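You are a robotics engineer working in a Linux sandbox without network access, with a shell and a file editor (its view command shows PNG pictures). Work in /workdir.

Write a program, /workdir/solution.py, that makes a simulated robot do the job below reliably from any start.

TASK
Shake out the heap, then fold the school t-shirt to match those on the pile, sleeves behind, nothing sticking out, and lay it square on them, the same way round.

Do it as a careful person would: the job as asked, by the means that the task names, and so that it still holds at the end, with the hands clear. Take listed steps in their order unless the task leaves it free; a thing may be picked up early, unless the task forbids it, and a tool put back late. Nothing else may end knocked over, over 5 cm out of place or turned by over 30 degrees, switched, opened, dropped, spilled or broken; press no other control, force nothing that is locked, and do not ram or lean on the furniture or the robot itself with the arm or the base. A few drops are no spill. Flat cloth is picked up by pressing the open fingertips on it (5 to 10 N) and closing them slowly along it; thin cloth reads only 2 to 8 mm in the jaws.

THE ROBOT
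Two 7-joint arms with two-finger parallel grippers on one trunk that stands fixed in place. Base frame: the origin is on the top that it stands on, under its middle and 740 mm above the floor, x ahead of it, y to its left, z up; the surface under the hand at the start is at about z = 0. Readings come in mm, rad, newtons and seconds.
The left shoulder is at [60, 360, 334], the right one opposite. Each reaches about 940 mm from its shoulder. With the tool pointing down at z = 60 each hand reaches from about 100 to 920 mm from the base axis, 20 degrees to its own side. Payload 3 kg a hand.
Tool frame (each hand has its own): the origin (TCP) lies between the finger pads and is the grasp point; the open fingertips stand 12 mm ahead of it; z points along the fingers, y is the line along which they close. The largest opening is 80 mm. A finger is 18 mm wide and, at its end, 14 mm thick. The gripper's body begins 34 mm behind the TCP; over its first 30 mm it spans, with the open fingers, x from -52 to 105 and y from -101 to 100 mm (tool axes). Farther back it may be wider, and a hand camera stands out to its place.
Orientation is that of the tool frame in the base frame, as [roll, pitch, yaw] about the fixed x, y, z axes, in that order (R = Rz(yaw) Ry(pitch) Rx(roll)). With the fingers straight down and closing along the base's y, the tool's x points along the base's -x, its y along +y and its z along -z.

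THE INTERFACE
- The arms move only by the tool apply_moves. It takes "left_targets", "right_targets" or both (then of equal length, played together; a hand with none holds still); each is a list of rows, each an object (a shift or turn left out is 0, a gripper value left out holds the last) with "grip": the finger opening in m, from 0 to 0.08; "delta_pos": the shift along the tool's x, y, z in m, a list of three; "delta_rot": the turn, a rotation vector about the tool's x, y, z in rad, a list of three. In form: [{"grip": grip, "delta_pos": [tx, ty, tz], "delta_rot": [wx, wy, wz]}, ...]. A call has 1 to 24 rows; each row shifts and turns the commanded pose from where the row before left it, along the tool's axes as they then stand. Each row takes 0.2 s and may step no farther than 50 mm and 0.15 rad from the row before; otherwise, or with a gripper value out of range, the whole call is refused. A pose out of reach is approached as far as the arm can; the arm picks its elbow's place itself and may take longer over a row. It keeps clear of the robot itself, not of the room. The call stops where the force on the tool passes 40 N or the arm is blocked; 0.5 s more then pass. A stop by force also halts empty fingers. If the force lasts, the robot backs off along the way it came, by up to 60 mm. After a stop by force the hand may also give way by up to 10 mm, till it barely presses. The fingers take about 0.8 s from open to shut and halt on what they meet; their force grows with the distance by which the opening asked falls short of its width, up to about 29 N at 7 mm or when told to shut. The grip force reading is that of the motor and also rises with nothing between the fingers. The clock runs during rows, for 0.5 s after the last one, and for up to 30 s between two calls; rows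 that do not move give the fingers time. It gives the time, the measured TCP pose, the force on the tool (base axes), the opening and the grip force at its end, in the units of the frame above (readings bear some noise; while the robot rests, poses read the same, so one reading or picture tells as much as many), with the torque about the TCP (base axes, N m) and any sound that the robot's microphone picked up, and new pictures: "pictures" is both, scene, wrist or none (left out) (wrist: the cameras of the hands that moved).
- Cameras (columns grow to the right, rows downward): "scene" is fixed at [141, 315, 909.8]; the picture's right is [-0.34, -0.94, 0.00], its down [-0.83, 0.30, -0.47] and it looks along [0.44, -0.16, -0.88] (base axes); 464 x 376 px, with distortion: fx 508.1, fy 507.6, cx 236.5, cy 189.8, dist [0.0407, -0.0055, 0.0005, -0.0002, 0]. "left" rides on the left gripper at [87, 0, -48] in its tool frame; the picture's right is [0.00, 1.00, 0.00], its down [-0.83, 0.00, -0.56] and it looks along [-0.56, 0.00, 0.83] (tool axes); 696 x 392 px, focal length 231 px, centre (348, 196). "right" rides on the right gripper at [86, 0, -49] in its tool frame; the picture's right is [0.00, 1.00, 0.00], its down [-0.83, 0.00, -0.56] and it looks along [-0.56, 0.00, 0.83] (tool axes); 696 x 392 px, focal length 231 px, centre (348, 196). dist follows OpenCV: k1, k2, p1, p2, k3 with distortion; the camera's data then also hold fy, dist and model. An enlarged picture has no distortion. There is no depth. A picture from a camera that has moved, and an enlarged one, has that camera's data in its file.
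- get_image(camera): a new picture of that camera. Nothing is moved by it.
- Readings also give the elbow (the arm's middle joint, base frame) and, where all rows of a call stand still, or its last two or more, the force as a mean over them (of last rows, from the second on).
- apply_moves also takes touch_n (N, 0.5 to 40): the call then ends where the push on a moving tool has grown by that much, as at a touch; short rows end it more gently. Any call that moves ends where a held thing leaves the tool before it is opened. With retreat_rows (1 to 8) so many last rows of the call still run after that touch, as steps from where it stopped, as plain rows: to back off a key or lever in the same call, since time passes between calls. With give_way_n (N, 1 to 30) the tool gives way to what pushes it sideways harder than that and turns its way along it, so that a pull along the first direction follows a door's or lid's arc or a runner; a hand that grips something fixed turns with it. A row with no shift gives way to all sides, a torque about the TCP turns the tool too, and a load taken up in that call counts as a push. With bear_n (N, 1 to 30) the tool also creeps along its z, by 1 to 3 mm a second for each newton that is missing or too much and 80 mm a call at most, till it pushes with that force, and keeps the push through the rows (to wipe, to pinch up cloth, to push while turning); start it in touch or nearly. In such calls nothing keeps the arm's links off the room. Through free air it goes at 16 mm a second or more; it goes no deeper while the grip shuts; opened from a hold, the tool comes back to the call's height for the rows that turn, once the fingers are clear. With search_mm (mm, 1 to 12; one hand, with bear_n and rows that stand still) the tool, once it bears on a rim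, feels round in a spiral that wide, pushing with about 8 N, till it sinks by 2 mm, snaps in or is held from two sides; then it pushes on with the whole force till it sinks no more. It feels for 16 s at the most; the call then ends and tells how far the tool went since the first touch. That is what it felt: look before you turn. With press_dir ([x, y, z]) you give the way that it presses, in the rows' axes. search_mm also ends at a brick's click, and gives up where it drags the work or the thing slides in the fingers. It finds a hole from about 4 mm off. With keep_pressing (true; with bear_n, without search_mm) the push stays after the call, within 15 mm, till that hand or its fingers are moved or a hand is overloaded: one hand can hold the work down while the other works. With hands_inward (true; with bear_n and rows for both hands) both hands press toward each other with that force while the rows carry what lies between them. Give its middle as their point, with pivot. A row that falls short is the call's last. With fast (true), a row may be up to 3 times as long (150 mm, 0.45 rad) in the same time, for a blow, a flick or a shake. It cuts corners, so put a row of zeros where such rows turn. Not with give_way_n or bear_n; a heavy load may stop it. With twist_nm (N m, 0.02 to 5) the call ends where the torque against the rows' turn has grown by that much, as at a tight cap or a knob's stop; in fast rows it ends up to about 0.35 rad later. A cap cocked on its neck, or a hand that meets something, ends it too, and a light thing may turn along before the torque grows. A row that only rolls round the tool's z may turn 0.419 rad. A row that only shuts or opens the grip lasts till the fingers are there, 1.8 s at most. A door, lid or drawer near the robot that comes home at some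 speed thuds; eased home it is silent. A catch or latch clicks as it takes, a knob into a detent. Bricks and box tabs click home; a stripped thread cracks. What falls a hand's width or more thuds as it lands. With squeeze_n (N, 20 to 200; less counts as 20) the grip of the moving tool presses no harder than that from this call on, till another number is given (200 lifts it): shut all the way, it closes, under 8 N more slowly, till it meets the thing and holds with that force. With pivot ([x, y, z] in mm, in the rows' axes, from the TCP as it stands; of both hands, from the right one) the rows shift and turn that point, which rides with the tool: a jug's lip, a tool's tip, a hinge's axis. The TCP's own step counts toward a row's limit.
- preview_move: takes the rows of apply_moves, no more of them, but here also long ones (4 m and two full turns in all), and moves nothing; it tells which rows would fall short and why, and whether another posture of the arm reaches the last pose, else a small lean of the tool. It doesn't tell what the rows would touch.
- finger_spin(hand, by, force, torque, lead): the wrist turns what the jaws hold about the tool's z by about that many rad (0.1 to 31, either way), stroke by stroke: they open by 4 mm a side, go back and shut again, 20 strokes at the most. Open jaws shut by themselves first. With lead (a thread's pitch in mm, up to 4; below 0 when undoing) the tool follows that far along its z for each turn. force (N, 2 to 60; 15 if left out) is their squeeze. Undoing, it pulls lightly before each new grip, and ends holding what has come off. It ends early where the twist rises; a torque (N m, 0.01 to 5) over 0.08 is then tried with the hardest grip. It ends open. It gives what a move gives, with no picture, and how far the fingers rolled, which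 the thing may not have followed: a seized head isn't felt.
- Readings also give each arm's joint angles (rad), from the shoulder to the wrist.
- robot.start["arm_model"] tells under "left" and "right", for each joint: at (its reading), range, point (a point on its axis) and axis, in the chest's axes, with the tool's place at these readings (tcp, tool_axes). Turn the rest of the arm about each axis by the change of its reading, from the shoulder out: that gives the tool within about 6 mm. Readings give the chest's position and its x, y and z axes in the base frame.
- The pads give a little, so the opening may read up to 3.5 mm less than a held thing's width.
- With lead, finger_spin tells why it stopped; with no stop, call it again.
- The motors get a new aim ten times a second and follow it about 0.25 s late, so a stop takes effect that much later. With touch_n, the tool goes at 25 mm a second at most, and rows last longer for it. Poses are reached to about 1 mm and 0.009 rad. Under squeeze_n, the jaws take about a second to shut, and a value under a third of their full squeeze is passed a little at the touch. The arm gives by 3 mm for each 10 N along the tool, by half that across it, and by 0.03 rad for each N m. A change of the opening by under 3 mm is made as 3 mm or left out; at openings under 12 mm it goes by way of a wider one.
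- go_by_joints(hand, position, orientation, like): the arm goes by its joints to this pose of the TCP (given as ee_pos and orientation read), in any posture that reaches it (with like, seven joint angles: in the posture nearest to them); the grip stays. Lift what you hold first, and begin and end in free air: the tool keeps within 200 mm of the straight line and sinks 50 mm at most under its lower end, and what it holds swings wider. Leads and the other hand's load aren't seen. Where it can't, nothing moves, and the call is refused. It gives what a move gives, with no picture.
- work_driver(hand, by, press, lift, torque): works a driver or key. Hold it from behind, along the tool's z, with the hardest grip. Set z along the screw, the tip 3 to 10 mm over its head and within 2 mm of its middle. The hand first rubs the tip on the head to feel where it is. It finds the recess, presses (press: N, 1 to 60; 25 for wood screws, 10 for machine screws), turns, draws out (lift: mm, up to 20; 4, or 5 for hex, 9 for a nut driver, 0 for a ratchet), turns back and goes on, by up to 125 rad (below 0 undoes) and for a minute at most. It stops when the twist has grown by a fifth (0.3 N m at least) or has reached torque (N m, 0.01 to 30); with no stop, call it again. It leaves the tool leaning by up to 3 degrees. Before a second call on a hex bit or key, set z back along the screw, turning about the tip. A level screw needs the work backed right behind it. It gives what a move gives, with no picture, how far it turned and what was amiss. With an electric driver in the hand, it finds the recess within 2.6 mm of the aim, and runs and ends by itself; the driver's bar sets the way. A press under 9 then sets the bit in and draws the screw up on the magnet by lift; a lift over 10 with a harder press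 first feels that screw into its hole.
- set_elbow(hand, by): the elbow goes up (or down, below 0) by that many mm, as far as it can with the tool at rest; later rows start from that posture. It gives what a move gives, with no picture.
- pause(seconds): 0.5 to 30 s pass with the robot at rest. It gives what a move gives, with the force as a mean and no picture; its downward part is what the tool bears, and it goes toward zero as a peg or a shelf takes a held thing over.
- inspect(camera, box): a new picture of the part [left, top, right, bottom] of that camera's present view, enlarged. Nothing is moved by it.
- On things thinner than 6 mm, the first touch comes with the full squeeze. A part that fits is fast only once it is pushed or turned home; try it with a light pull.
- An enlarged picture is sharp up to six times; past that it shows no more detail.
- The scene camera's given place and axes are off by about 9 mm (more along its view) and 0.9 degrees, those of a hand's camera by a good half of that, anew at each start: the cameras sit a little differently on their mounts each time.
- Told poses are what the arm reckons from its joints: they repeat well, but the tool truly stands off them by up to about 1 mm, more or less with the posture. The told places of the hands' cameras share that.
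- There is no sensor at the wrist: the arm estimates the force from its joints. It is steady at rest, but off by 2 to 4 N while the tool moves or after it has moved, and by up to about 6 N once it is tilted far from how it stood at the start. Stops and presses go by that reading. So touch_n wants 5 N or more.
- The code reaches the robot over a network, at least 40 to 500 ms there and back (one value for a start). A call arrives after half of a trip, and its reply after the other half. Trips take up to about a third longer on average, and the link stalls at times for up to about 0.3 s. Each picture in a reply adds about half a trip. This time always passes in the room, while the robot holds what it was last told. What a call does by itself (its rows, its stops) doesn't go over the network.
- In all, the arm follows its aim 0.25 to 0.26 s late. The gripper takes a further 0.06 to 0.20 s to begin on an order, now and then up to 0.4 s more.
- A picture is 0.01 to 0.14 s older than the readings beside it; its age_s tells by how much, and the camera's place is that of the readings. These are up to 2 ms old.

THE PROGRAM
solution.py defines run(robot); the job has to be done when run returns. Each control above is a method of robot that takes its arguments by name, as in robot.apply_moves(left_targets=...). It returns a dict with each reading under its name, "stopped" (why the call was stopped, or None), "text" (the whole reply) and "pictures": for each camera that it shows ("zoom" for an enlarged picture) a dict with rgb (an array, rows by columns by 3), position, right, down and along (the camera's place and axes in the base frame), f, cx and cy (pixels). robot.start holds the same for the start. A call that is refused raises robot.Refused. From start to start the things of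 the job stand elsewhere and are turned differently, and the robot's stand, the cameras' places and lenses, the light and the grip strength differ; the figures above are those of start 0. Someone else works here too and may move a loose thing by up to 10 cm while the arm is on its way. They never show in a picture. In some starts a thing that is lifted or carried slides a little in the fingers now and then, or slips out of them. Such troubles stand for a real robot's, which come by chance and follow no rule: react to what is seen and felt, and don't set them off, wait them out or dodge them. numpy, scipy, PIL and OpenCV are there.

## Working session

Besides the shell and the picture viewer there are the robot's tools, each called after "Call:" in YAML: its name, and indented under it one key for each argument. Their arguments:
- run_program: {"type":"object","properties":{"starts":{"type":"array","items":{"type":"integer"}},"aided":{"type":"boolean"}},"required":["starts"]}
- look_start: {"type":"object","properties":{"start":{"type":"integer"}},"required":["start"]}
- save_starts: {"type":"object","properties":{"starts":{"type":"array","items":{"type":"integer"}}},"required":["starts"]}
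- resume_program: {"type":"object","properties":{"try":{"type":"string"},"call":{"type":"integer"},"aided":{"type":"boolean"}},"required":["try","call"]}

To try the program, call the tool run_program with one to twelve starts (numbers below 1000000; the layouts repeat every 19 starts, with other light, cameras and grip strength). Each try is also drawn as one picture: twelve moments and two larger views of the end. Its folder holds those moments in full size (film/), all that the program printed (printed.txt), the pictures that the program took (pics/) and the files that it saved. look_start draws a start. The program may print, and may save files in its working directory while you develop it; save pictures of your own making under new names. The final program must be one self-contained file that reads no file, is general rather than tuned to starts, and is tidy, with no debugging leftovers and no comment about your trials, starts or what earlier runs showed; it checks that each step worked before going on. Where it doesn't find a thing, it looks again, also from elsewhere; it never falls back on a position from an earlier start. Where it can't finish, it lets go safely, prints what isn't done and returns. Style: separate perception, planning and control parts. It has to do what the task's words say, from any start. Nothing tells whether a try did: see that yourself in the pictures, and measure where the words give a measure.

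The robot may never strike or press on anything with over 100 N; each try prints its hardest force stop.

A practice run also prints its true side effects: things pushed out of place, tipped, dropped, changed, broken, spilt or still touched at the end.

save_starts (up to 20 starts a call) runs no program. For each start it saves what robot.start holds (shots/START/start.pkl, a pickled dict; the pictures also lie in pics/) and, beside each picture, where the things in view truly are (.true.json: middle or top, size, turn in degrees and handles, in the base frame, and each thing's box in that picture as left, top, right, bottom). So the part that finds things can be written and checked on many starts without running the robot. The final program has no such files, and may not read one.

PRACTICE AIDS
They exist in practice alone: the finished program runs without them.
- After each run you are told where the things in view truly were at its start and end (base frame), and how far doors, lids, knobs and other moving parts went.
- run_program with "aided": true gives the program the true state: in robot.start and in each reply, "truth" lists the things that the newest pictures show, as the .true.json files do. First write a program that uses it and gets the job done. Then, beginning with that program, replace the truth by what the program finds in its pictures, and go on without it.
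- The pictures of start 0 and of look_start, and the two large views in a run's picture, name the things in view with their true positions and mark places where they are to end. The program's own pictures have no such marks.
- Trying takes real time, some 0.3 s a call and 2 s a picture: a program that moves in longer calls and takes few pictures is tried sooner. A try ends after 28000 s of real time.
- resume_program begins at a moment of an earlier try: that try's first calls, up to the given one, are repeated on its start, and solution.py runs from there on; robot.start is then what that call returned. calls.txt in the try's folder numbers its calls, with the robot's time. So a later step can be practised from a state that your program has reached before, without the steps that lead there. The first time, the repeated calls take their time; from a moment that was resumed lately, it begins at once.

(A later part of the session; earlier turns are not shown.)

```bash
cd /workdir; ls; wc -l src/*.py; cat src/a_base.py src/b_see.py
```

```text
__pycache__
cat.py
dev
exp
grid.py
mk.sh
mont.py
pics
runs
shots
solution.py
src
start0
tmp
   79 src/a_base.py
  219 src/b_see.py
  188 src/c_read.py
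  271 src/d_arm.py
  188 src/e_plan.py
  165 src/f_fold.py
  201 src/g_control.py
  328 src/h_job.py
 1639 total
"""Shake out a t-shirt, fold it like those on the pile and lay it on them.

Lengths are in mm and angles in rad, in the robot's base frame. The file has
five parts: geometry, perception, planning, control and the job itself.
"""
import contextlib
import functools
import itertools
from dataclasses import dataclass

import cv2
import numpy as np
from scipy import ndimage, optimize, signal, stats
from scipy.spatial.transform import Rotation

HANDS = ("left", "right")


class Trouble(Exception):
    """A step did not work; the job looks again and goes on from what it sees."""


# ------------------------------------------------------------------ geometry

def unit(angle):
    return np.stack([np.cos(angle), np.sin(angle)], -1)


def heading(vector):
    vector = np.asarray(vector)
    return np.arctan2(vector[..., 1], vector[..., 0])


def wrap(angle, about=0.0, period=2 * np.pi):
    return (angle - about + period / 2) % period - period / 2 + about


def norm(vector):
    return np.linalg.norm(vector, axis=-1)


@dataclass
class Frame:
    """A place and a heading on the table; local points are (ahead, left)."""
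    origin: np.ndarray
    angle: float

    @property
    def axes(self):
        return unit(self.angle + np.array([0, np.pi / 2]))

    def world(self, points):
        return self.origin + np.asarray(points, float) @ self.axes

    def local(self, points):
        return (np.asarray(points, float) - self.origin) @ self.axes.T


@dataclass
class Box:
    """A rectangle on the table, centred on its frame."""
    frame: Frame
    size: np.ndarray

    def corners(self):
        return self.frame.world(np.array([[1, 1], [-1, 1], [-1, -1], [1, -1]]) * self.size / 2)

    def distance(self, points):
        """Distance from the outline, below zero inside."""
        over = np.abs(self.frame.local(points)) - self.size / 2
        return norm(np.maximum(over, 0)) + np.minimum(over.max(-1), 0)

    def grown(self, by):
        return Box(self.frame, self.size + 2 * by)

    @staticmethod
    def between(frame, low, high):
        low, high = np.asarray(low, float), np.asarray(high, float)
        return Box(Frame(frame.world((low + high) / 2), frame.angle), high - low)


# ---------------------------------------------------------------- perception

RING_STEP = 2.0     # spacing of the points of an outline
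PILE_TOP = 50.0


@dataclass
class Map:
    """A square top view of a level plane; rows run ahead, columns to the left."""
    frame: Frame
    half: float
    step: float = 1.0

    def points(self):
        ticks = np.arange(-self.half, self.half + self.step / 2, self.step)
        return self.frame.world(np.stack(np.meshgrid(ticks, ticks, indexing="ij"), -1))

    def world(self, cells):
        return self.frame.world(np.asarray(cells) * self.step - self.half)

    def cells(self, points):
        return (self.frame.local(points) + self.half) / self.step

    def read(self, image, points):
        cells = np.moveaxis(self.cells(points), -1, 0)
        return ndimage.map_coordinates(image.astype(np.float32), cells, order=1, mode="nearest")

    def draw(self, picture, z=0.0):
        """The picture laid out on the plane at height z, and where it covers it."""
        column, row, seen = project(picture, self.points(), z)
        rgb = cv2.remap(np.ascontiguousarray(picture["rgb"]), column.astype(np.float32),
                        row.astype(np.float32), cv2.INTER_CUBIC, borderMode=cv2.BORDER_REPLICATE)
        return rgb.astype(np.float32), seen


def project(picture, points, z):
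    """Column and row of table points at height z, and whether they are in view."""
    rays = np.concatenate([points, np.full_like(points[..., :1], z)], -1) - picture["position"]
    depth = np.maximum(rays @ picture["along"], 1.0)
    column = picture["cx"] + picture["f"] * (rays @ picture["right"]) / depth
    row = picture["cy"] + picture["f"] * (rays @ picture["down"]) / depth
    rows, columns = picture["rgb"].shape[:2]
    return column, row, (column > 1) & (column < columns - 2) & (row > 1) & (row < rows - 2)


def corrected(picture, mount):
    """The picture with its camera turned and shifted as it truly sits: a rotation vector and a shift, in its own axes."""
    axes = np.array([picture[name] for name in ("right", "down", "along")], float)
    right, down, along = Rotation.from_rotvec(mount[:3]).as_matrix().T @ axes
    return {**picture, "position": picture["position"] + mount[3:] @ axes, "right": right, "down": down, "along": along}


def fit_mount(sightings):
    """How a camera truly sits, from (picture, point) sightings of one mark on top of the pile."""
    pixels = [project(picture, point, PILE_TOP)[:2] for picture, point in sightings]

    def misfit(values):
        errors = [np.subtract(project(corrected(picture, values[:6]), values[6:8], values[8])[:2], pixel)
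                  for (picture, _), pixel in zip(sightings, pixels)]
        return np.r_[np.ravel(errors) / 0.6, values[:3] / 0.01, values[3:6] / 5, (values[8] - PILE_TOP) / 2]

    guess = np.r_[np.zeros(6), sightings[0][1], PILE_TOP]
    return optimize.least_squares(misfit, guess, x_scale=[0.01] * 3 + [5] * 6, loss="soft_l1", f_scale=2).x[:6]


def log_colour(rgb, blur):
    return np.log(cv2.GaussianBlur(rgb, (0, 0), blur) + 6)


def is_blue(rgb, blur=1.0):
    colour = log_colour(rgb, blur)
    return colour[..., 2] - colour[..., 0] > 0.28


def room_angle(pictures, centre):
    """The heading, up to quarter turns, that most straight lines around a point share."""
    plan = Map(Frame(centre, 0.0), 700, 4)
    weight = np.zeros(180)
    for picture in pictures:
        rgb, seen = plan.draw(picture)
        grey = log_colour(rgb, 1.5).mean(-1)
        slope = np.stack(np.gradient(grey), -1)[ndimage.binary_erosion(seen, iterations=5)]
        bins = np.round(heading(slope) / (np.pi / 2) * 180).astype(int) % 180
        weight += np.bincount(bins, np.minimum(norm(slope), 0.04), 180)
    return wrap(ndimage.gaussian_filter1d(weight, 2, mode="wrap").argmax() * np.pi / 360, 0, np.pi / 2)


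def table_region(picture, plan):
    """The smooth, warm-coloured stretch that surrounds the robot's foot, and what is in view."""
    colour = log_colour(picture["rgb"].astype(np.float32), 1.3)
    warmth = colour[..., 0] - colour[..., 2]
    grey = np.percentile(warmth[warmth > -0.2], 20)
    slope = np.hypot(*np.gradient(colour[..., 0]))
    smooth = ndimage.binary_opening((slope < 0.035) & (warmth > grey + 0.25), np.ones((5, 5)))
    column, row, seen = project(picture, plan.points(), 0.0)
    labels = ndimage.map_coordinates(ndimage.label(smooth)[0], [row, column], order=0) * seen
    near = labels[(norm(plan.points()) < 400) & (labels > 0)]
    return labels == (np.bincount(near).argmax() if len(near) else -1), seen


def find_table(pictures):
    """The table top, as far as the pictures agree on it, or None."""
    plan = Map(Frame(np.zeros(2), 0.0), 1200, 5)
    votes, views = np.sum([table_region(picture, plan) for picture in pictures], 0)
    points = plan.points()[votes >= np.clip(views, 1, 2)]
    if len(points) * plan.step ** 2 < 1e5:
        return None
    frame = Frame(np.zeros(2), room_angle(pictures, points.mean(0)))
    low, high = np.percentile(frame.local(points), [0.1, 99.9], 0)
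    return Box.between(frame, low, high).grown(10)


@dataclass
class Patch:
    """One connected piece of blue cloth in a top view."""
    plan: Map
    rgb: np.ndarray
    mask: np.ndarray
    whole: bool

    def __post_init__(self):
        self.area = self.mask.sum() * self.plan.step ** 2
        self.centre = self.plan.world(np.argwhere(self.mask).mean(0))
        contours = cv2.findContours(self.mask.astype(np.uint8), cv2.RETR_EXTERNAL, cv2.CHAIN_APPROX_NONE)[0]
        ring = self.plan.world(max(contours, key=len)[:, 0, ::-1])
        ring = ndimage.gaussian_filter1d(ring, 1.5, axis=0, mode="wrap")
        if cv2.contourArea(ring.astype(np.float32), True) < 0:
            ring = ring[::-1]
        along = np.r_[0, np.cumsum(norm(np.diff(ring, axis=0)))]
        ticks = np.arange(0, along[-1], RING_STEP)
        self.ring = np.stack([np.interp(ticks, along, c) for c in ring.T], -1)

    def depths(self):
        return (ndimage.distance_transform_edt(self.mask) - ndimage.distance_transform_edt(~self.mask)) * self.plan.step

    def depth(self, points):
        """How far points lie inside the outline."""
        return self.plan.read(self.depths, points)

    def box(self):
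        """The smallest rectangle around it, heading along its longer sides."""
        centre, size, degrees = cv2.minAreaRect(self.ring.astype(np.float32))
        angle = np.radians(degrees) + (np.pi / 2 if size[0] < size[1] else 0)
        return Box(Frame(np.array(centre), angle), np.array(sorted(size, reverse=True)))

    def marks(self):
        """The points of the chest print that show: those of the disc, and those of the lettering."""
        colour = log_colour(self.rgb, 0.8 / self.plan.step)
        inner = ndimage.binary_erosion(self.mask, iterations=max(1, int(4 / self.plan.step)))
        pale = inner & (colour[..., 0] > np.median(colour[..., 0][self.mask]) + 0.6)
        warmth = colour[..., 0] - colour[..., 2]
        disc = ndimage.binary_opening(pale & (warmth > 0.35), iterations=max(1, int(2 / self.plan.step)))
        rim = ndimage.binary_dilation(disc, iterations=max(2, int(7 / self.plan.step)))
        return [self.plan.world(np.argwhere(m)) for m in (disc, pale & ~rim & (warmth > -0.3))]


def hidden_by(box, picture, points, z):
    """Which points at height z the pile hides from a camera."""
    eye = np.asarray(picture["position"])
    shares = [(eye[2] - height) / (eye[2] - z) for height in (z, PILE_TOP / 2, PILE_TOP + 4)]
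    return np.min([box.distance(eye[:2] + (points - eye[:2]) * share) for share in shares], 0) < 15


def find_patches(picture, plan, z, allowed=None):
    """The pieces of blue cloth in a picture, taken to lie at height z, largest first."""
    rgb, seen = plan.draw(picture, z)
    blue = is_blue(rgb, 1.0 / plan.step) & seen
    if allowed is not None:
        blue &= allowed(plan.points())
    labels, count = ndimage.label(ndimage.binary_opening(ndimage.binary_fill_holes(blue), iterations=2))
    unseen = ~ndimage.binary_erosion(seen, iterations=3)
    masks = [labels == k for k in range(1, count + 1)]
    patches = [Patch(plan, rgb, m, not (m & unseen).any()) for m in masks if m.sum() * plan.step ** 2 > 6000]
    return sorted(patches, key=lambda patch: -patch.area)


def printed_box(patch):
    """The rectangle of a folded shirt that lies front up, heading toward its collar, or None."""
    box = patch.box()
    disc, letters = patch.marks()
    cell = patch.plan.step ** 2
    if len(disc) * cell < 500 or len(letters) * cell < 100 or patch.area < 0.8 * box.size.prod():
        return None
    quarters = round(wrap(heading(disc.mean(0) - np.median(letters, 0)) - box.frame.angle) / (np.pi / 2))
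    size = box.size[::-1] if quarters % 2 else box.size
    return Box(Frame(box.frame.origin, wrap(box.frame.angle + quarters * np.pi / 2)), size)


def find_pile(patches):
    """The pile among the patches: a folded shirt with a pale board showing around it."""
    for patch in patches:
        box = printed_box(patch)
        if box is None or not patch.whole or not 150 < box.size.min() < box.size.max() < 310:
            continue
        colour = log_colour(patch.rgb, 0.5)
        warmth = colour[..., 0] - colour[..., 2]
        away = box.distance(patch.plan.points())
        board, beyond = warmth[(away > 2) & (away < 14)], warmth[(away > 45) & (away < 70)]
        if np.percentile(board, 35) < np.median(beyond) - 0.15:
            return box
    return None


def find_tips(patch):
    """Where the outline comes to a point, as indices of the ring."""
    ring, span = patch.ring, int(30 / RING_STEP)
    turn = wrap(heading(np.roll(ring, -span, 0) - ring) - heading(ring - np.roll(ring, span, 0)))
    peaks = signal.find_peaks(np.tile(turn, 3), height=0.6, distance=span * 0.8)[0] - len(ring)
    return peaks[(peaks >= 0) & (peaks < len(ring))]


def inward(patch, point):
    """The heading from a point of the outline into the cloth."""
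    cells = np.argwhere(patch.mask)
    near = cells[norm(cells - patch.plan.cells(point)) * patch.plan.step < 45]
    return heading(patch.plan.world(near.mean(0)) - point)
```

```bash
cd /workdir; cat src/c_read.py src/d_arm.py
```

```text
def farthest_pair(patch):
    ring = patch.ring[::2]
    spans = norm(ring[:, None] - ring)
    return ring[list(np.unravel_index(spans.argmax(), spans.shape))]


def find_sleeves(patch):
    """The sleeve tips of a shirt that lies in a triangle, or None.

    Of the triangle's sides, only the one along the shoulders bulges outward.
    """
    ring = patch.ring
    tips = find_tips(patch)
    if len(tips) < 3 or not 55000 < patch.area < 108000:
        return None
    corners = max(itertools.combinations(tips, 3), key=lambda three: cv2.contourArea(ring[list(three)].astype(np.float32)))
    sides = []
    for first, last in zip(corners, np.roll(corners, -1)):
        stretch = np.roll(ring, -first, 0)[:(last - first) % len(ring)]
        bulge = -Frame(ring[first], heading(ring[last] - ring[first])).local(stretch)[:, 1].mean()
        sides.append((bulge, norm(ring[last] - ring[first]), ring[[first, last]]))
    bulge, length, ends = max(sides, key=lambda side: side[0])
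    return ends if bulge > 25 and length > 370 and min(side[1] for side in sides) > 250 else None


HALF_NECK = np.array([(12, 0), (11, 20), (6, 35), (2, 45), (1, 54), (7, 62), (12, 70), (17, 80), (26, 100), (35, 120), (44, 140)], float)
NECKLINE = np.r_[HALF_NECK[:0:-1] * [1, -1], HALF_NECK]


def find_neck(patch):
    """A frame between the tips of the collar that points down the body, if collar and shoulders lie out; else None."""
    def misfit(values):
        sloped = NECKLINE + values[3] * np.maximum(np.abs(NECKLINE[:, 1:]) - 54, 0) * [1, 0]
        return np.r_[patch.depth(Frame(values[:2], values[2]).world(sloped)), 10 * values[3]]

    before, after = (np.roll(patch.ring, int(way * 58 / RING_STEP), 0)[::4] for way in (1, -1))
    guesses = np.c_[(before + after) / 2, heading(after - before) + np.pi / 2, np.zeros(len(before))]
    guesses = sorted(guesses, key=lambda guess: np.abs(misfit(guess)[4:-5]).mean())[:6]
    fit = min((optimize.least_squares(misfit, guess, loss="soft_l1", f_scale=2, x_scale=[1, 1, 0.01, 0.01], max_nfev=20)
               for guess in guesses), key=lambda fit: fit.cost)
    fine = np.abs(fit.fun[4:-5]).mean() < 2.7 and np.abs(fit.fun).max() < 9 and abs(fit.x[3]) < 0.16
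    return Frame(fit.x[:2], wrap(fit.x[2])) if fine else None


def chest_face(patch, neck):
    """+1 if the print shows on the chest below this neck, else -1."""
    marks = neck.local(np.concatenate(patch.marks()))
    return 1 if (np.abs(marks - [140, 0]).max(-1) < 85).sum() * patch.plan.step ** 2 > 80 else -1


FLAT_WIDTH, FULL_LENGTH = 314.0, 428.0
HALF_SHIRT = np.array([(0, 0), (0, 157), (-255, 157), (-262, 195), (-325, 215), (-385, 160), (-428, 62), (-418, 0)], float)
FLAT_SHIRT = np.concatenate([np.linspace(a, b, 50) * [1, side] for side in (1, -1) for a, b in zip(HALF_SHIRT, HALF_SHIRT[1:])])


@dataclass
class Shirt:
    """A shirt seen from its hem: the frame lies in the middle of the hem and points away from the collar.

    Without a patch it is a shirt as it would lie flat there, to plan ahead with.
    """
    patch: Patch
    hem: Frame
    width: float

    def __post_init__(self):
        self.outline = self.hem.local(self.patch.ring) if self.patch else FLAT_SHIRT
        self.length = -self.outline[:, 0].min()

    def reach(self, side, back):
        """How far the cloth reaches to one side (+1 is left), at these distances from the hem."""
        near = np.abs(self.outline[:, 0] + np.asarray(back, float)[..., None]) < 4
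        return np.where(near, side * self.outline[:, 1], 0).max(-1)

    def corner(self, side):
        """The point of the outline that is nearest to a corner of the hem."""
        return self.outline[norm(self.outline - [0, side * self.width / 2]).argmin()]

    def sleeve(self, side):
        """The outer tip of a sleeve."""
        upper = self.outline[self.outline[:, 0] < -0.62 * self.length]
        return upper[(upper @ [-0.45, side]).argmax()] if len(upper) else self.corner(side)

    def edge(self, side):
        """How far the cloth reaches to one side, from near the hem to near the shoulder."""
        return self.reach(side, np.linspace(35, self.length - 70, 10))

    def end(self, across):
        """Where the cloth ends toward the collar, so far to the left of the axis."""
        return self.outline[np.abs(self.outline[:, 1] - across) < 4, 0].min(initial=0.0)

    def neck(self):
        """How far to the left of the frame's axis the collar lies."""
        slopes = [self.outline[(self.outline @ [-1, 0.12 * side]).argmax(), 1] for side in (1, -1)]
        return np.mean(slopes) if 90 < slopes[0] - slopes[1] < 150 else 0.0

    def face(self):
        """+1 if the front is up, -1 if it is down, 0 if the view doesn't tell."""
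        disc, letters = (len(points) * self.patch.plan.step ** 2 for points in self.patch.marks())
        if letters > 250:
            return 1
        return -1 if disc > 400 or self.length > FLAT_LENGTH else 0

    def shows_shoulders(self):
        return self.length > FLAT_LENGTH and all(self.end(self.neck() + 130 * side) < 70 - self.length for side in SIDES)

    def is_flat(self, leniency):
        """Whether it lies at its full size, with both corners of the hem and both sleeves out."""
        short = [420 - self.length, 307 - self.width, abs(self.neck()) - 13]
        for side in SIDES:
            short += [norm(self.corner(side) - [0, side * self.width / 2]) - 25, 168 - side * self.sleeve(side)[1]]
        return self.shows_shoulders() and max(short) < leniency


FLAT_LENGTH = 375.0


def fit_hem(patch, frame, width):
    """Fit the hem and the side seams next to it, from a first guess; gives the misfit and the shirt."""
    shape = np.array([(0, y) for y in np.linspace(-0.38, 0.38, 9)]
                     + [(-back, y) for back in np.linspace(40, 190, 6) for y in (-0.5, 0.5)])

    def misfit(values):
        return patch.depth(Frame(values[:2], values[2]).world(shape * [1, values[3]]))

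    fit = optimize.least_squares(misfit, [*frame.origin, frame.angle, width], loss="soft_l1", f_scale=3,
                                 x_scale=[1, 1, 0.005, 1], max_nfev=30)
    return np.abs(fit.fun).mean(), Shirt(patch, Frame(fit.x[:2], wrap(fit.x[2])), fit.x[3])


def find_shirt(patch):
    """The shirt, if its hem lies out at full width, else None. In doubt the hem is the edge far from the robot."""
    fits = []
    for right, left in itertools.permutations(patch.ring[find_tips(patch)], 2):
        frame = Frame((right + left) / 2, heading(left - right) - np.pi / 2)
        if 250 < norm(left - right) < 360 and frame.local(patch.centre)[0] < -110:
            fits.append(fit_hem(patch, frame, norm(left - right)))
    fits = [(misfit, shirt) for misfit, shirt in fits if misfit < 5 and 275 < shirt.width < 345]
    fits = [(misfit + abs(shirt.width - FLAT_WIDTH) / 10 - np.cos(shirt.hem.angle), shirt) for misfit, shirt in fits]
    return min(fits, key=lambda fit: fit[0])[1] if fits else None


def realign(patch, shirt, open_sides):
    """The shirt after a fold that may have shifted it, by its open side seam or else by its two folded edges."""
    hem = shirt.hem
    for _ in range(2):
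        view = Shirt(patch, hem, shirt.width)
        backs = np.linspace(35, 220 if open_sides else view.length - 60, 12)
        axis = np.mean([side * (view.reach(side, backs) - shirt.width / 2) for side in open_sides or SIDES], 0)
        slope, middle = stats.siegelslopes(axis, -backs)
        end = view.outline[(view.outline[:, 0] > -60) & (np.abs(view.outline[:, 1] - middle) < 60), 0]
        hem = Frame(hem.world([np.median(end) if len(end) else 0.0, middle]), hem.angle + np.arctan(slope))
    return Shirt(patch, hem, shirt.width)


@dataclass
class Packet:
    """A folded shirt that lies front up."""
    patch: Patch
    box: Box        # its body, heading toward the collar
    excess: float   # how far anything sticks out of that
    disc: np.ndarray

    def faults(self, size):
        """What keeps it from matching folded shirts of this size."""
        checks = {"length": abs(self.box.size[0] - size[0]) < 19, "width": abs(self.box.size[1] - size[1]) < 20,
                  "something sticks out": self.excess < 13, "print off centre": abs(self.disc[1]) < 18,
                  "not square": self.patch.area > 0.88 * self.box.size.prod()}
        return [fault for fault, fine in checks.items() if not fine]


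def find_packet(patch):
    box = printed_box(patch)
    if box is None or box.size.max() > 300:
        return None
    frame = box.frame
    for _ in range(2):
        ring = frame.local(patch.ring)
        beside = [ring[(np.abs(ring[:, 0]) < 0.36 * box.size[0]) & (side * ring[:, 1] > 0)] for side in (1, -1)]
        slope = np.mean([np.polyfit(*edge.T, 1)[0] for edge in beside])
        frame = Frame(frame.origin, frame.angle + np.arctan(slope))
    ring = frame.local(patch.ring)
    high, low = ([sign * np.percentile(sign * ring[(np.abs(ring[:, 1 - k]) < 0.38 * box.size[1 - k]) & (sign * ring[:, k] > 0), k], 75)
                  for k in (0, 1)] for sign in (1, -1))
    body = Box.between(frame, low, high)
    return Packet(patch, body, body.distance(patch.ring).max(), body.frame.local(patch.marks()[0].mean(0)))


# ------------------------------------------------------------------ planning
# A hand's pose is [x, y, z, yaw, lean, sway]. At yaw 0 the fingers close along y and the camera is on
# the near side; a lean above 0 tips the fingers toward the arm's own foot, a sway above 0 to its left.

TOUCH = 15.0        # height of the tool point with the fingertips on flat cloth
HOVER = 75.0        # how far above its grip a hand waits
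CRUISE = 170.0      # height from which an empty hand passes over the cloth and the pile
CLEAR = 370.0       # and over whatever stands beside the table
# Room is left for furniture at the table's rim and for things on it: how far they reach over the rim, and how high.
SURROUNDS = ((22.0, 170.0), (-45.0, 340.0))
TRUNK_RADIUS, FOOT_RADIUS = 40.0, 95.0
HAND_BALLS = np.array([[0, 0, -12, 25], [0, 0, -78, 48], [0, 62, -72, 42], [0, -62, -72, 42],
                       [72, 0, -66, 38], [0, 0, -140, 50]], float)
# Along a forearm, which bows out to its left: the share of the way to the elbow, the bow and the radius.
FOREARM_BALLS = np.array([[0, 0, 62], [0, 62, 66], [0.25, 62, 66], [0.25, 10, 52], [0.5, 35, 72], [0.75, 0, 70], [1, 0, 85]])
HAND_CORNERS = np.array([[x, y, -36] for x in (-32, 32) for y in (-101, -50, 50, 101)]
                        + [[105, 25, -34], [105, -25, -34], [-52, 0, -34]], float)
FINGERTIPS = np.array([[9, 33, 12], [-9, 33, 12], [9, -33, 12], [-9, -33, 12]], float)
BOARD_RIM = 28.0    # the board under the pile shows by this much


def pose(point, z, yaw, lean=0.0):
    return np.array([point[0], point[1], z, yaw, lean, 0.0], float)


def shifted(key, shift=(0.0, 0.0), up=0.0, turn=0.0):
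    return key + np.r_[shift, up, turn, 0, 0]


def at_height(key, z):
    return shifted(key, up=z - key[2])


def fill_in(keys, parts=3):
    """A list of poses with more poses between its neighbours."""
    keys = np.asarray(keys)
    steps = np.arange(parts)[:, None] / parts
    between = keys[..., :-1, None, :] * (1 - steps) + keys[..., 1:, None, :] * steps
    return np.concatenate([between.reshape(*keys.shape[:-2], -1, 6), keys[..., -1:, :]], -2)


class Arm:
    """An arm held in the upright plane through its tool point."""

    def __init__(self, start, hand):
        model = start["arm_model"][hand]
        axes, chest = np.array(start["chest axes"]), np.array(start["chest position"])
        point, axis = np.array(model["point"]) @ axes + chest, np.array(model["axis"]) @ axes
        upper, fore = point[3] - point[1], point[4] - point[3]
        to_tool = np.array(model["tcp"]) @ axes + chest - point[4]
        self.shoulder = point[0]
        self.upper, self.fore = norm(upper), norm(fore)
        self.cranks = np.arccos([abs(upper @ axis[2]) / self.upper, abs(fore @ axis[4]) / self.fore])
        self.length = abs(to_tool @ axis[6])
        self.offset = np.sqrt(to_tool @ to_tool - self.length ** 2)
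        self.sense = np.sign(axis[0, 2])
        self.low, self.high = np.array(model["range"]).T

    def azimuth(self, points):
        return heading(np.asarray(points)[..., :2] - self.shoulder[:2])

    def radius(self, points):
        return norm(np.asarray(points)[..., :2] - self.shoulder[:2])

    def at(self, azimuth, radius, z, lean=0.0):
        return pose(self.shoulder[:2] + radius * unit(azimuth), z, azimuth, lean)

    def tipped(self, key, toward):
        """The pose with the fingers tipped toward a level vector, by its length in rad."""
        ahead, left = Frame(np.zeros(2), self.azimuth(key)).local(toward)
        return key + [0, 0, 0, 0, -ahead, left]

    def wrist(self, poses, extra=0.0):
        """The wrist's azimuth, and how far it stands out from the shoulder and above it, with an extra lean."""
        lean, sway = poses[..., 4] + extra, poses[..., 5]
        length = self.length * np.cos(sway)
        ahead, left = self.radius(poses) + length * np.sin(lean), -self.length * np.sin(sway)
        return (self.azimuth(poses) + np.arctan2(left, ahead), np.hypot(ahead, left) - self.offset * np.cos(lean),
                poses[..., 2] - self.shoulder[2] + length * np.cos(lean) + self.offset * np.sin(lean))

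    def eased(self, poses):
        """The poses, leaned just as much more as the arm needs to reach them with ease."""
        poses = np.array(poses, float)
        extra = np.arange(70) // 2 * 0.03 * (-1) ** np.arange(70)
        _, out, up = self.wrist(poses[..., None, :], extra)
        span = np.hypot(out, up)
        easy = (span > np.interp(poses[..., 2:3], [25, 100], [216, 232])) & (span < 695) & (out > 150)
        poses[..., 4] += extra[easy.argmax(-1)]
        return poses

    def rotation(self, poses):
        azimuth, flat = self.azimuth(poses).reshape(-1, 1), poses.reshape(-1, 6)
        turns = Rotation.from_euler("ZYX", np.c_[azimuth, flat[:, 4:]]) * Rotation.from_euler("z", flat[:, 3:4] - azimuth)
        return (turns.as_matrix() * [-1, 1, -1]).reshape(*poses.shape[:-1], 3, 3)

    def pose_of(self, position, rotation):
        azimuth = self.azimuth(position)
        upright = Rotation.from_euler("z", -azimuth) * Rotation.from_matrix(rotation * [-1, 1, -1])
        lean, sway, yaw = upright.as_euler("YXZ")
        return np.r_[position, wrap(azimuth + yaw), lean, sway]

    def joints(self, poses):
        azimuth, out, up = self.wrist(poses)
        span, a, b = np.hypot(out, up), self.upper, self.fore
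        at_shoulder = np.arccos(np.clip((a * a + span ** 2 - b * b) / (2 * a * span), -1, 1))
        at_elbow = np.arccos(np.clip((a * a + b * b - span ** 2) / (2 * a * b), -1, 1))
        lift = np.arctan2(out, up) - at_shoulder - self.cranks[0]
        bend = self.cranks.sum() + np.pi - at_elbow
        roll = wrap(self.sense * (azimuth - poses[..., 3]), (self.low[6] + self.high[6]) / 2)
        zero = np.zeros_like(lift)
        return np.stack([self.sense * azimuth, lift, zero, bend, zero, np.pi - lift - bend + poses[..., 4], roll], -1)

    def reach_slack(self, poses):
        """How far the poses are from the limits of the arm, roughly in mm."""
        joints = self.joints(poses)
        span = np.hypot(*self.wrist(poses)[1:])
        turning = np.minimum(joints - self.low, self.high - joints)[..., [0, 1, 5, 6]].min(-1)
        return np.minimum(np.minimum(3 * (span - 210), 3 * (705 - span)), 150 * (turning - 0.08))

    def on_hand(self, poses, points):
        return poses[..., None, :3] + np.einsum("...ij,kj->...ki", self.rotation(poses), points)

    def balls(self, poses):
        """Balls that cover the hand (first) and the arm: centres and radii."""
        azimuth, *reach = self.wrist(poses)
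        radial = unit(azimuth)

        def in_plane(out, up):
            return self.shoulder + np.concatenate([out[..., None] * radial, up[..., None]], -1)

        slope = self.joints(poses)[..., 1] + self.cranks[0]
        elbow = in_plane(self.upper * np.sin(slope), self.upper * np.cos(slope))
        wrist = in_plane(*reach)
        flange = poses[..., :3] - self.length * self.rotation(poses)[..., 2]
        aside = np.cross([0, 0, 1], in_plane(np.ones_like(slope), 0 * slope) - self.shoulder)
        forearm = [wrist + share * (elbow - wrist) + bow * aside for share, bow, _ in FOREARM_BALLS]
        links = [flange, *forearm, (2 * elbow + self.shoulder) / 3, (elbow + 2 * self.shoulder) / 3]
        centres = np.concatenate([self.on_hand(poses, HAND_BALLS[:, :3]), np.stack(links, -2)], -2)
        return centres, np.r_[HAND_BALLS[:, 3], 48, FOREARM_BALLS[:, 2], 72, 72]


@dataclass
class Room:
    """What the arms and the cloth have to keep clear of."""
    arms: dict
    table: Box = None
    pile: Box = None

    def feet(self):
        return [arm.shoulder[:2] for arm in self.arms.values()]

    def free(self, points):
        """How far points of the table are from its rim and from all that stands on it."""
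        gaps = [-self.table.distance(points) - 15, self.pile.distance(points) - BOARD_RIM, norm(points) - TRUNK_RADIUS]
        return np.min(gaps + [norm(points - foot) - FOOT_RADIUS for foot in self.feet()], 0)

    def slack(self, hand, poses):
        """How much room one arm has to spare in these poses, the other arm aside."""
        arm = self.arms[hand]
        centres, radii = arm.balls(poses)
        gaps = [arm.reach_slack(poses), (norm(centres[..., :2]) - radii).min(-1) - TRUNK_RADIUS]
        for other in self.arms.values():
            count = len(HAND_BALLS) if other is arm else len(radii)
            away = centres[..., :count, :] - other.shoulder
            away[..., 2] = np.maximum(away[..., 2], 0)
            gaps.append((norm(away) - radii[:count]).min(-1) - FOOT_RADIUS)
        corners = arm.on_hand(poses, HAND_CORNERS)
        gaps.append(2 * (corners[..., 2].min(-1) - 20))
        if self.table is not None:
            inside = -self.table.distance(centres[..., :2])
            for over, height in SURROUNDS:
                away = np.stack([inside - over, centres[..., 2] - height])
                gaps.append((np.hypot(*np.maximum(away, 0)) + np.minimum(away.max(0), 0) - radii).min(-1))
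        if self.pile is not None:
            gaps.append(np.maximum(self.pile.distance(corners[..., :2]) - 12, 2 * (corners[..., 2] - PILE_TOP - 4)).min(-1))
            tips = arm.on_hand(poses, FINGERTIPS)
            gaps.append(np.maximum(self.pile.distance(tips[..., :2]) - BOARD_RIM, tips[..., 2] + 20 - PILE_TOP).min(-1))
        return np.min(gaps, 0)

    def gap(self, left, right, give=0.0):
        """The room between the two arms in these poses.

        All but the hands may overlap by the give, as the robot then swings its elbows aside.
        """
        (a, radii), (b, _) = self.arms["left"].balls(left), self.arms["right"].balls(right)
        links = np.arange(len(radii)) > len(HAND_BALLS)
        radii = radii + np.where(links, 10, 4)
        give = give * (links[:, None] | links)
        gaps = norm(a[..., :, None, :] - b[..., None, :, :]) - radii[:, None] - radii
        return np.maximum(gaps, (gaps + give) / (1 + give / 25)).min((-1, -2))

    def path_slack(self, hand, paths):
        """The least slack along each path, given by its key poses; also the paths filled in."""
        arm = self.arms[hand]
        dense = arm.eased(fill_in(paths))
        slack = self.slack(hand, dense).min(-1)
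        jumps = np.abs(np.diff(arm.joints(dense)[..., [0, 6]], axis=-2)).max((-1, -2)) > np.pi
        uneven = (np.abs(arm.rotation(dense)[..., 2, 1]) > 0.05) | (np.abs(dense[..., 4]) > 0.3)
        tipped = (uneven & (dense[..., 2] < TOUCH + 4)).any(-1)
        return np.where(jumps | tipped, np.minimum(slack, -50), slack), dense

    def parked(self, hand):
        arm = self.arms[hand]
        return arm.at(0.7 * np.sign(arm.shoulder[1]), 380, 420)

    def choose(self, options, enough=25.0, give=18.0, keep=7):
        """From each working hand's (cost, key poses) options, the best that can be done together.

        Gives (merit, {hand: key poses}), or None. A hand without options stays parked.
        """
        count = len(next(iter(options.values()))[0][1])
        short = {}
        for hand in HANDS:
            costs, paths = map(np.array, zip(*options.get(hand, [(0.0, [self.parked(hand)] * count)])))
            slack, dense = self.path_slack(hand, paths)
            costs = costs + 60 * np.abs(dense[..., 4] * (dense[..., 2] < 24)).max(-1)
            best = [k for k in np.argsort(costs - np.minimum(slack, enough))[:40] if slack[k] > 0][:keep]
            if not best:
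                return None
            short[hand] = costs[best], slack[best], dense[best], paths[best]
        (cost_l, slack_l, dense_l, _), (cost_r, slack_r, dense_r, _) = short["left"], short["right"]
        slack = np.minimum(self.gap(dense_l[:, None], dense_r[None], give).min(-1), np.minimum.outer(slack_l, slack_r))
        merit = np.where(slack > 0, np.minimum(slack, enough) - np.add.outer(cost_l, cost_r), -np.inf)
        if not np.isfinite(merit.max()):
            return None
        picks = dict(zip(HANDS, np.unravel_index(merit.argmax(), merit.shape)))
        return merit.max(), {hand: short[hand][3][picks[hand]] for hand in options}

    def swing(self, hand, start, goal, height, count=7):
        """Key poses of an empty hand: up to a height, round its own foot, and down to the goal."""
        arm = self.arms[hand]
        ends = np.array([start, goal])
        if norm(start[:2] - goal[:2]) > 20:
            ends[:, 2] = np.maximum(ends[:, 2], height)
        polar = np.c_[arm.azimuth(ends), arm.radius(ends), ends[:, 2], ends[:, 4], arm.joints(ends)[:, 6]]
        steps = np.linspace(polar[0], polar[1], count)
        keys = np.array([arm.at(*step[:4]) for step in steps])
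        keys[:, 3] -= arm.sense * steps[:, 4]
        lowered = [np.linspace(key, at_height(key, end[2]), 3)[1:] for key, end in ((keys[0], start), (keys[-1], goal))]
        return np.concatenate([lowered[0][::-1], keys, lowered[1]])

    def routes(self, start, goal, spare):
        """Ways for both empty hands from start to goal, with their slack, the simplest first."""
        park = {hand: self.parked(hand) for hand in HANDS}
        stops = [[]]
        for one, other in (HANDS, HANDS[::-1]):
            stops.append([{one: goal[one], other: start[other]}])
        for one, other in (HANDS, HANDS[::-1]):
            stops.append([{one: start[one], other: park[other]}, {one: goal[one], other: park[other]}])
        for first, last in itertools.product(HANDS, HANDS):
            stops.append([{**start, first: park[first]}, park, {**goal, last: park[last]}])
        for between, height in itertools.product(stops, (CRUISE, CLEAR)):
            stations = [start, *between, goal]
            paths = {hand: np.concatenate([self.swing(hand, a[hand], b[hand], height) for a, b in zip(stations, stations[1:])])
                     for hand in HANDS}
            eased = {hand: self.arms[hand].eased(paths[hand]) for hand in HANDS}
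            slacks = np.array([self.gap(eased["left"], eased["right"])] + [self.slack(h, eased[h]) for h in HANDS])
            yield (slacks.min(1) - np.minimum(slacks[:, [0, -1]].min(1) - 4, [spare, 8, 8])).min(), paths

    def route(self, start, goal, wary):
        tried = []
        for slack, paths in self.routes(start, goal, 80 if wary else 25):
            if slack > 0:
                return paths
            tried.append((slack, paths))
        slack, paths = max(tried, key=lambda pair: pair[0])
        if slack < -25:
            raise Trouble("no clear way for the arms")
        return paths
```

```bash
cd /workdir; cat src/e_plan.py
```

```text
# An action gives each working hand its key poses: over the cloth, down on it, shut on it,
# the way that it carries the cloth, and last its two poses after letting go.

HANG_ONE = 570.0                        # height at which the shirt hangs free from one point
DROP_ENDS, DROP_SLEEVES, DROP_HEM, DROP_SHOULDERS = 385.0, 325.0, 425.0, 385.0     # how far it hangs down from two points
SWEET_SPOT = np.array([400.0, 0.0])     # where both hands work most easily
SIDES = (1, -1)                         # left and right


@dataclass
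class Grip:
    """Where the fingers are to meet, and the heading in which the outer one scoops."""
    point: np.ndarray
    inward: float
    leeway: float = 0.8
    opening: float = 40.0
    height: float = TOUCH

    def starts(self):
        """The ways to take it, as (cost, first three key poses)."""
        offsets = np.linspace(-self.leeway, self.leeway, 2 * int(np.ceil(self.leeway / 0.27)) + 1)
        for offset, flip in itertools.product(offsets, (0, np.pi)):
            closing = self.inward + offset
            yaw, open_at = closing - np.pi / 2 + flip, self.point - unit(closing) * self.opening / 2
            yield 14 * abs(offset), [pose(open_at, self.height + HOVER, yaw), pose(open_at, self.height, yaw), pose(self.point, self.height, yaw)]


def opening_for(keys):
    return 2 * norm(keys[2, :2] - keys[1, :2])


def edge_grip(point, direction, depth=26.0, **more):
    return Grip(point + depth * unit(direction), direction, **more)


def side_grip(frame, point, side, **more):
    """A grip straight in from the left or right edge of cloth that lies along a frame."""
    return edge_grip(frame.world(point), frame.angle - side * np.pi / 2, **more)


def risen(key):
    return shifted(key, up=HOVER)


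def best_plan(plans):
    return max(filter(None, plans), key=lambda plan: plan[0], default=None)


def first_plan(plans):
    return next(filter(None, plans), None)


def places(room, footprint, angles, pinches=(), count=60):
    """Frames in which a footprint lies free and given (hand, point)s are in easy reach, best first."""
    ticks = np.arange(-300, 301, 15)
    shifts = np.stack(np.meshgrid(ticks, ticks), -1).reshape(-1, 2)
    found = []
    for cost, angle in angles:
        turned = Frame(np.zeros(2), angle)
        origins = SWEET_SPOT + shifts - turned.world(np.mean(footprint, 0))
        spare = room.free(origins[:, None] + turned.world(footprint)).min(-1)
        for hand, point in pinches:
            points = origins + turned.world(point)
            spare = np.min([spare, room.arms[hand].radius(points) - 275, room.free(points) - 45,
                            -room.table.distance(points) - 75], 0)
        merit = np.minimum(spare, 25) - cost - 0.03 * norm(shifts)
        found += [(merit[k], Frame(origins[k], angle)) for k in np.argsort(-merit)[:150]]
    frames = []
    for _, frame in sorted(found, key=lambda pair: -pair[0]):
        if all(norm(frame.origin - f.origin) + 200 * abs(frame.angle - f.angle) > 22 for f in frames):
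            frames.append(frame)
            yield frame
            if len(frames) == count:
                return


def around(angle, most=0.6):
    return [(25 * abs(offset), angle + offset) for offset in np.arange(-most, most + 0.01, 0.15)]


def plan_trail(room, grip, toward):
    """Lift the shirt by one point, so that it hangs out, and trail it down toward the left (+1) or right."""
    footprint = [(x, y) for x in (0, -130, -260, -390, -500) for y in (-85, 85)]
    plans = []
    for hand in HANDS:
        if not 275 < room.arms[hand].radius(grip.point) < 780:
            continue
        first, last = HANDS[::toward]
        pinches = [(first, (0, 0)), (last, (-470, 80)), (last, (-470, -80))]
        for frame in places(room, footprint, around(toward * np.pi / 2), pinches, count=8):
            start, end = frame.world([-HANG_ONE + 20, 0]), frame.origin
            options = []
            for cost, keys in grip.starts():
                lifted = pose(grip.point, 480, keys[0][3]) if grip.height > PILE_TOP else pose((2 * grip.point + SWEET_SPOT) / 3, 300, keys[0][3])
                for yaw in wrap(frame.angle + np.arange(4) * np.pi / 2, keys[0][3]):
                    way = [lifted, pose((start + SWEET_SPOT) / 2, HANG_ONE, yaw), pose(start, HANG_ONE - 20, yaw), pose(end, 28, yaw)]
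                    options.append((cost + 2 * abs(yaw - keys[0][3]), keys + way + [risen(way[-1])]))
            plans.append(room.choose({hand: options}))
            if plans[-1]:
                break
    return best_plan(plans)


def stroked(key, toward, by):
    """Key poses in which the opened fingers stroke on over a turned-up edge, to lay it down, and rise."""
    swept = shifted(key, by * unit(heading(toward)), 12)
    return [swept, risen(swept)]


def lay_keys(frame, across, yaw, drop, inset=0.0):
    """One hand's way from where the shirt hangs free to where it is laid; the lower end is dragged a little."""
    keys = [pose(frame.world([x, across]), z, yaw) for x, z in ((-drop - 20, drop + 35), (-drop + 60, drop - 45), (-130, 145))]
    down, closing = pose(frame.world([0, across - np.sign(across) * inset]), 24, yaw), unit(yaw + np.pi / 2)
    return keys + [down] + stroked(down, closing * np.sign(closing @ (down[:2] - frame.world([-150, 0]))), 20)


def plan_hang(room, grips, frame, width, drop, inset=0.0):
    """Lift the shirt by two points, the first ending on the frame's left, and lay it in that frame."""
    span, middle = grips[0].point - grips[1].point, (grips[0].point + grips[1].point) / 2
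    hang = frame.world([-0.7 * drop, 0])
    plans = []
    for hands in (HANDS, HANDS[::-1]):
        natural = -np.pi / 2 + np.pi * (hands != HANDS)
        first, last = wrap(heading(span) + natural), wrap(frame.angle + np.pi / 2 + natural)
        if max(abs(first), abs(last)) > 2.1:
            continue
        turn, options = last - first, {}
        for hand, grip, side in zip(hands, grips, SIDES):
            options[hand] = []
            for cost, keys in grip.starts():
                carried = keys[0][3] + turn
                for extra in [0.0] + [wrap(frame.angle + flip - carried) for flip in (0, np.pi)]:
                    way = [pose(middle + (hang - middle) * t + side * unit(heading(span) + turn * t) * norm(span) / 2,
                                z, keys[0][3] + (turn + extra) * t)
                           for t, z in ((0, 110), (0.3, 270), (0.65, 400), (1, drop + 60))]
                    way += lay_keys(frame, side * width / 2, carried + extra, drop, inset)
                    options[hand].append((cost + 3 * abs(extra), keys + way))
        plan = room.choose(options)
        plans.append(plan and (plan[0] - 4 * abs(turn), plan[1]))
    return best_plan(plans)


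def plan_spread(room, pairs, angle, drop):
    """Hang the shirt from one of these pairs of grips and lay it out along a heading; gives the action and its frame."""
    away = np.cos(angle) > 0
    footprint = [(x, side * y) for x, y in ((20, 235 if away else 185), (-150, 170), (-0.9 * drop, 165)) for side in SIDES]
    pinches = [(hand, (x, side * np.cos(angle) * y)) for x, y in ((-275, 140), (0, 225))[:1 + away] for hand, side in zip(HANDS, SIDES)]
    width = max(norm(pairs[0][0].point - pairs[0][1].point), 440)
    for frame in places(room, footprint, around(angle), pinches, count=14):
        plan = best_plan(plan_hang(room, pair, frame, width, drop, inset=0 if away else 50) for pair in pairs)
        if plan:
            return *plan, frame, drop
    return None


def plan_lay(room, holding, frame, width, drop):
    """The way down for a shirt that hangs from both hands, as near to the frame as they can."""
    across = frame.local([holding[hand][:2] for hand in HANDS])[:, 1]
    sides = np.sign(across - across.mean())
    for back, inset, narrower in sorted(itertools.product((0, 15, 30, 60, 100), (0, 20, 40, 70), (0, 50, 150)), key=lambda c: 2 * c[0] + c[1] + c[2]):
        nearer = Frame(frame.world([-back, 0]), frame.angle)
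        plan = room.choose({hand: [(0.0, [holding[hand]] + lay_keys(nearer, side * (width - narrower) / 2, holding[hand][3], drop, inset))]
                            for hand, side in zip(HANDS, sides)})
        if plan:
            return plan[1]
    raise Trouble("no room to lay the shirt down")


def plan_look(room, point, height, hands):
    """A pose from which one hand's camera looks down on a point; the first of the hands that is near enough."""
    for hand in sorted(hands, key=lambda hand: max(room.arms[hand].radius(point), 640)):
        arm = room.arms[hand]
        for radius in np.arange(max(arm.radius(point) + 40, 300), 280, -20):
            key = arm.at(arm.azimuth(point), radius, height, 0.45)
            if arm.reach_slack(key) > 35 and room.choose({hand: [(0.0, [key, key])]}):
                return hand, key
    raise Trouble("no pose to look from")


def plan_sightings(room, hand, point):
    """Poses from which a hand's camera sees a point from different sides and heights."""
    arm = room.arms[hand]
    keys = [shifted(arm.at(arm.azimuth(point) + aside, arm.radius(point) + out, z, lean), turn=turn)
            for aside, out, z, turn, lean in ((0.0, 90, 250, 0.0, 0.5), (0.45, 110, 390, -1.5, 0.0), (0.0, 60, 440, 0.0, 0.45),
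                                              (-0.45, 110, 400, 1.4, 0.0), (0.0, 170, 420, 2.4, -0.2))]
    return [key for key in keys if room.choose({hand: [(0.0, [key, key])]})]
```

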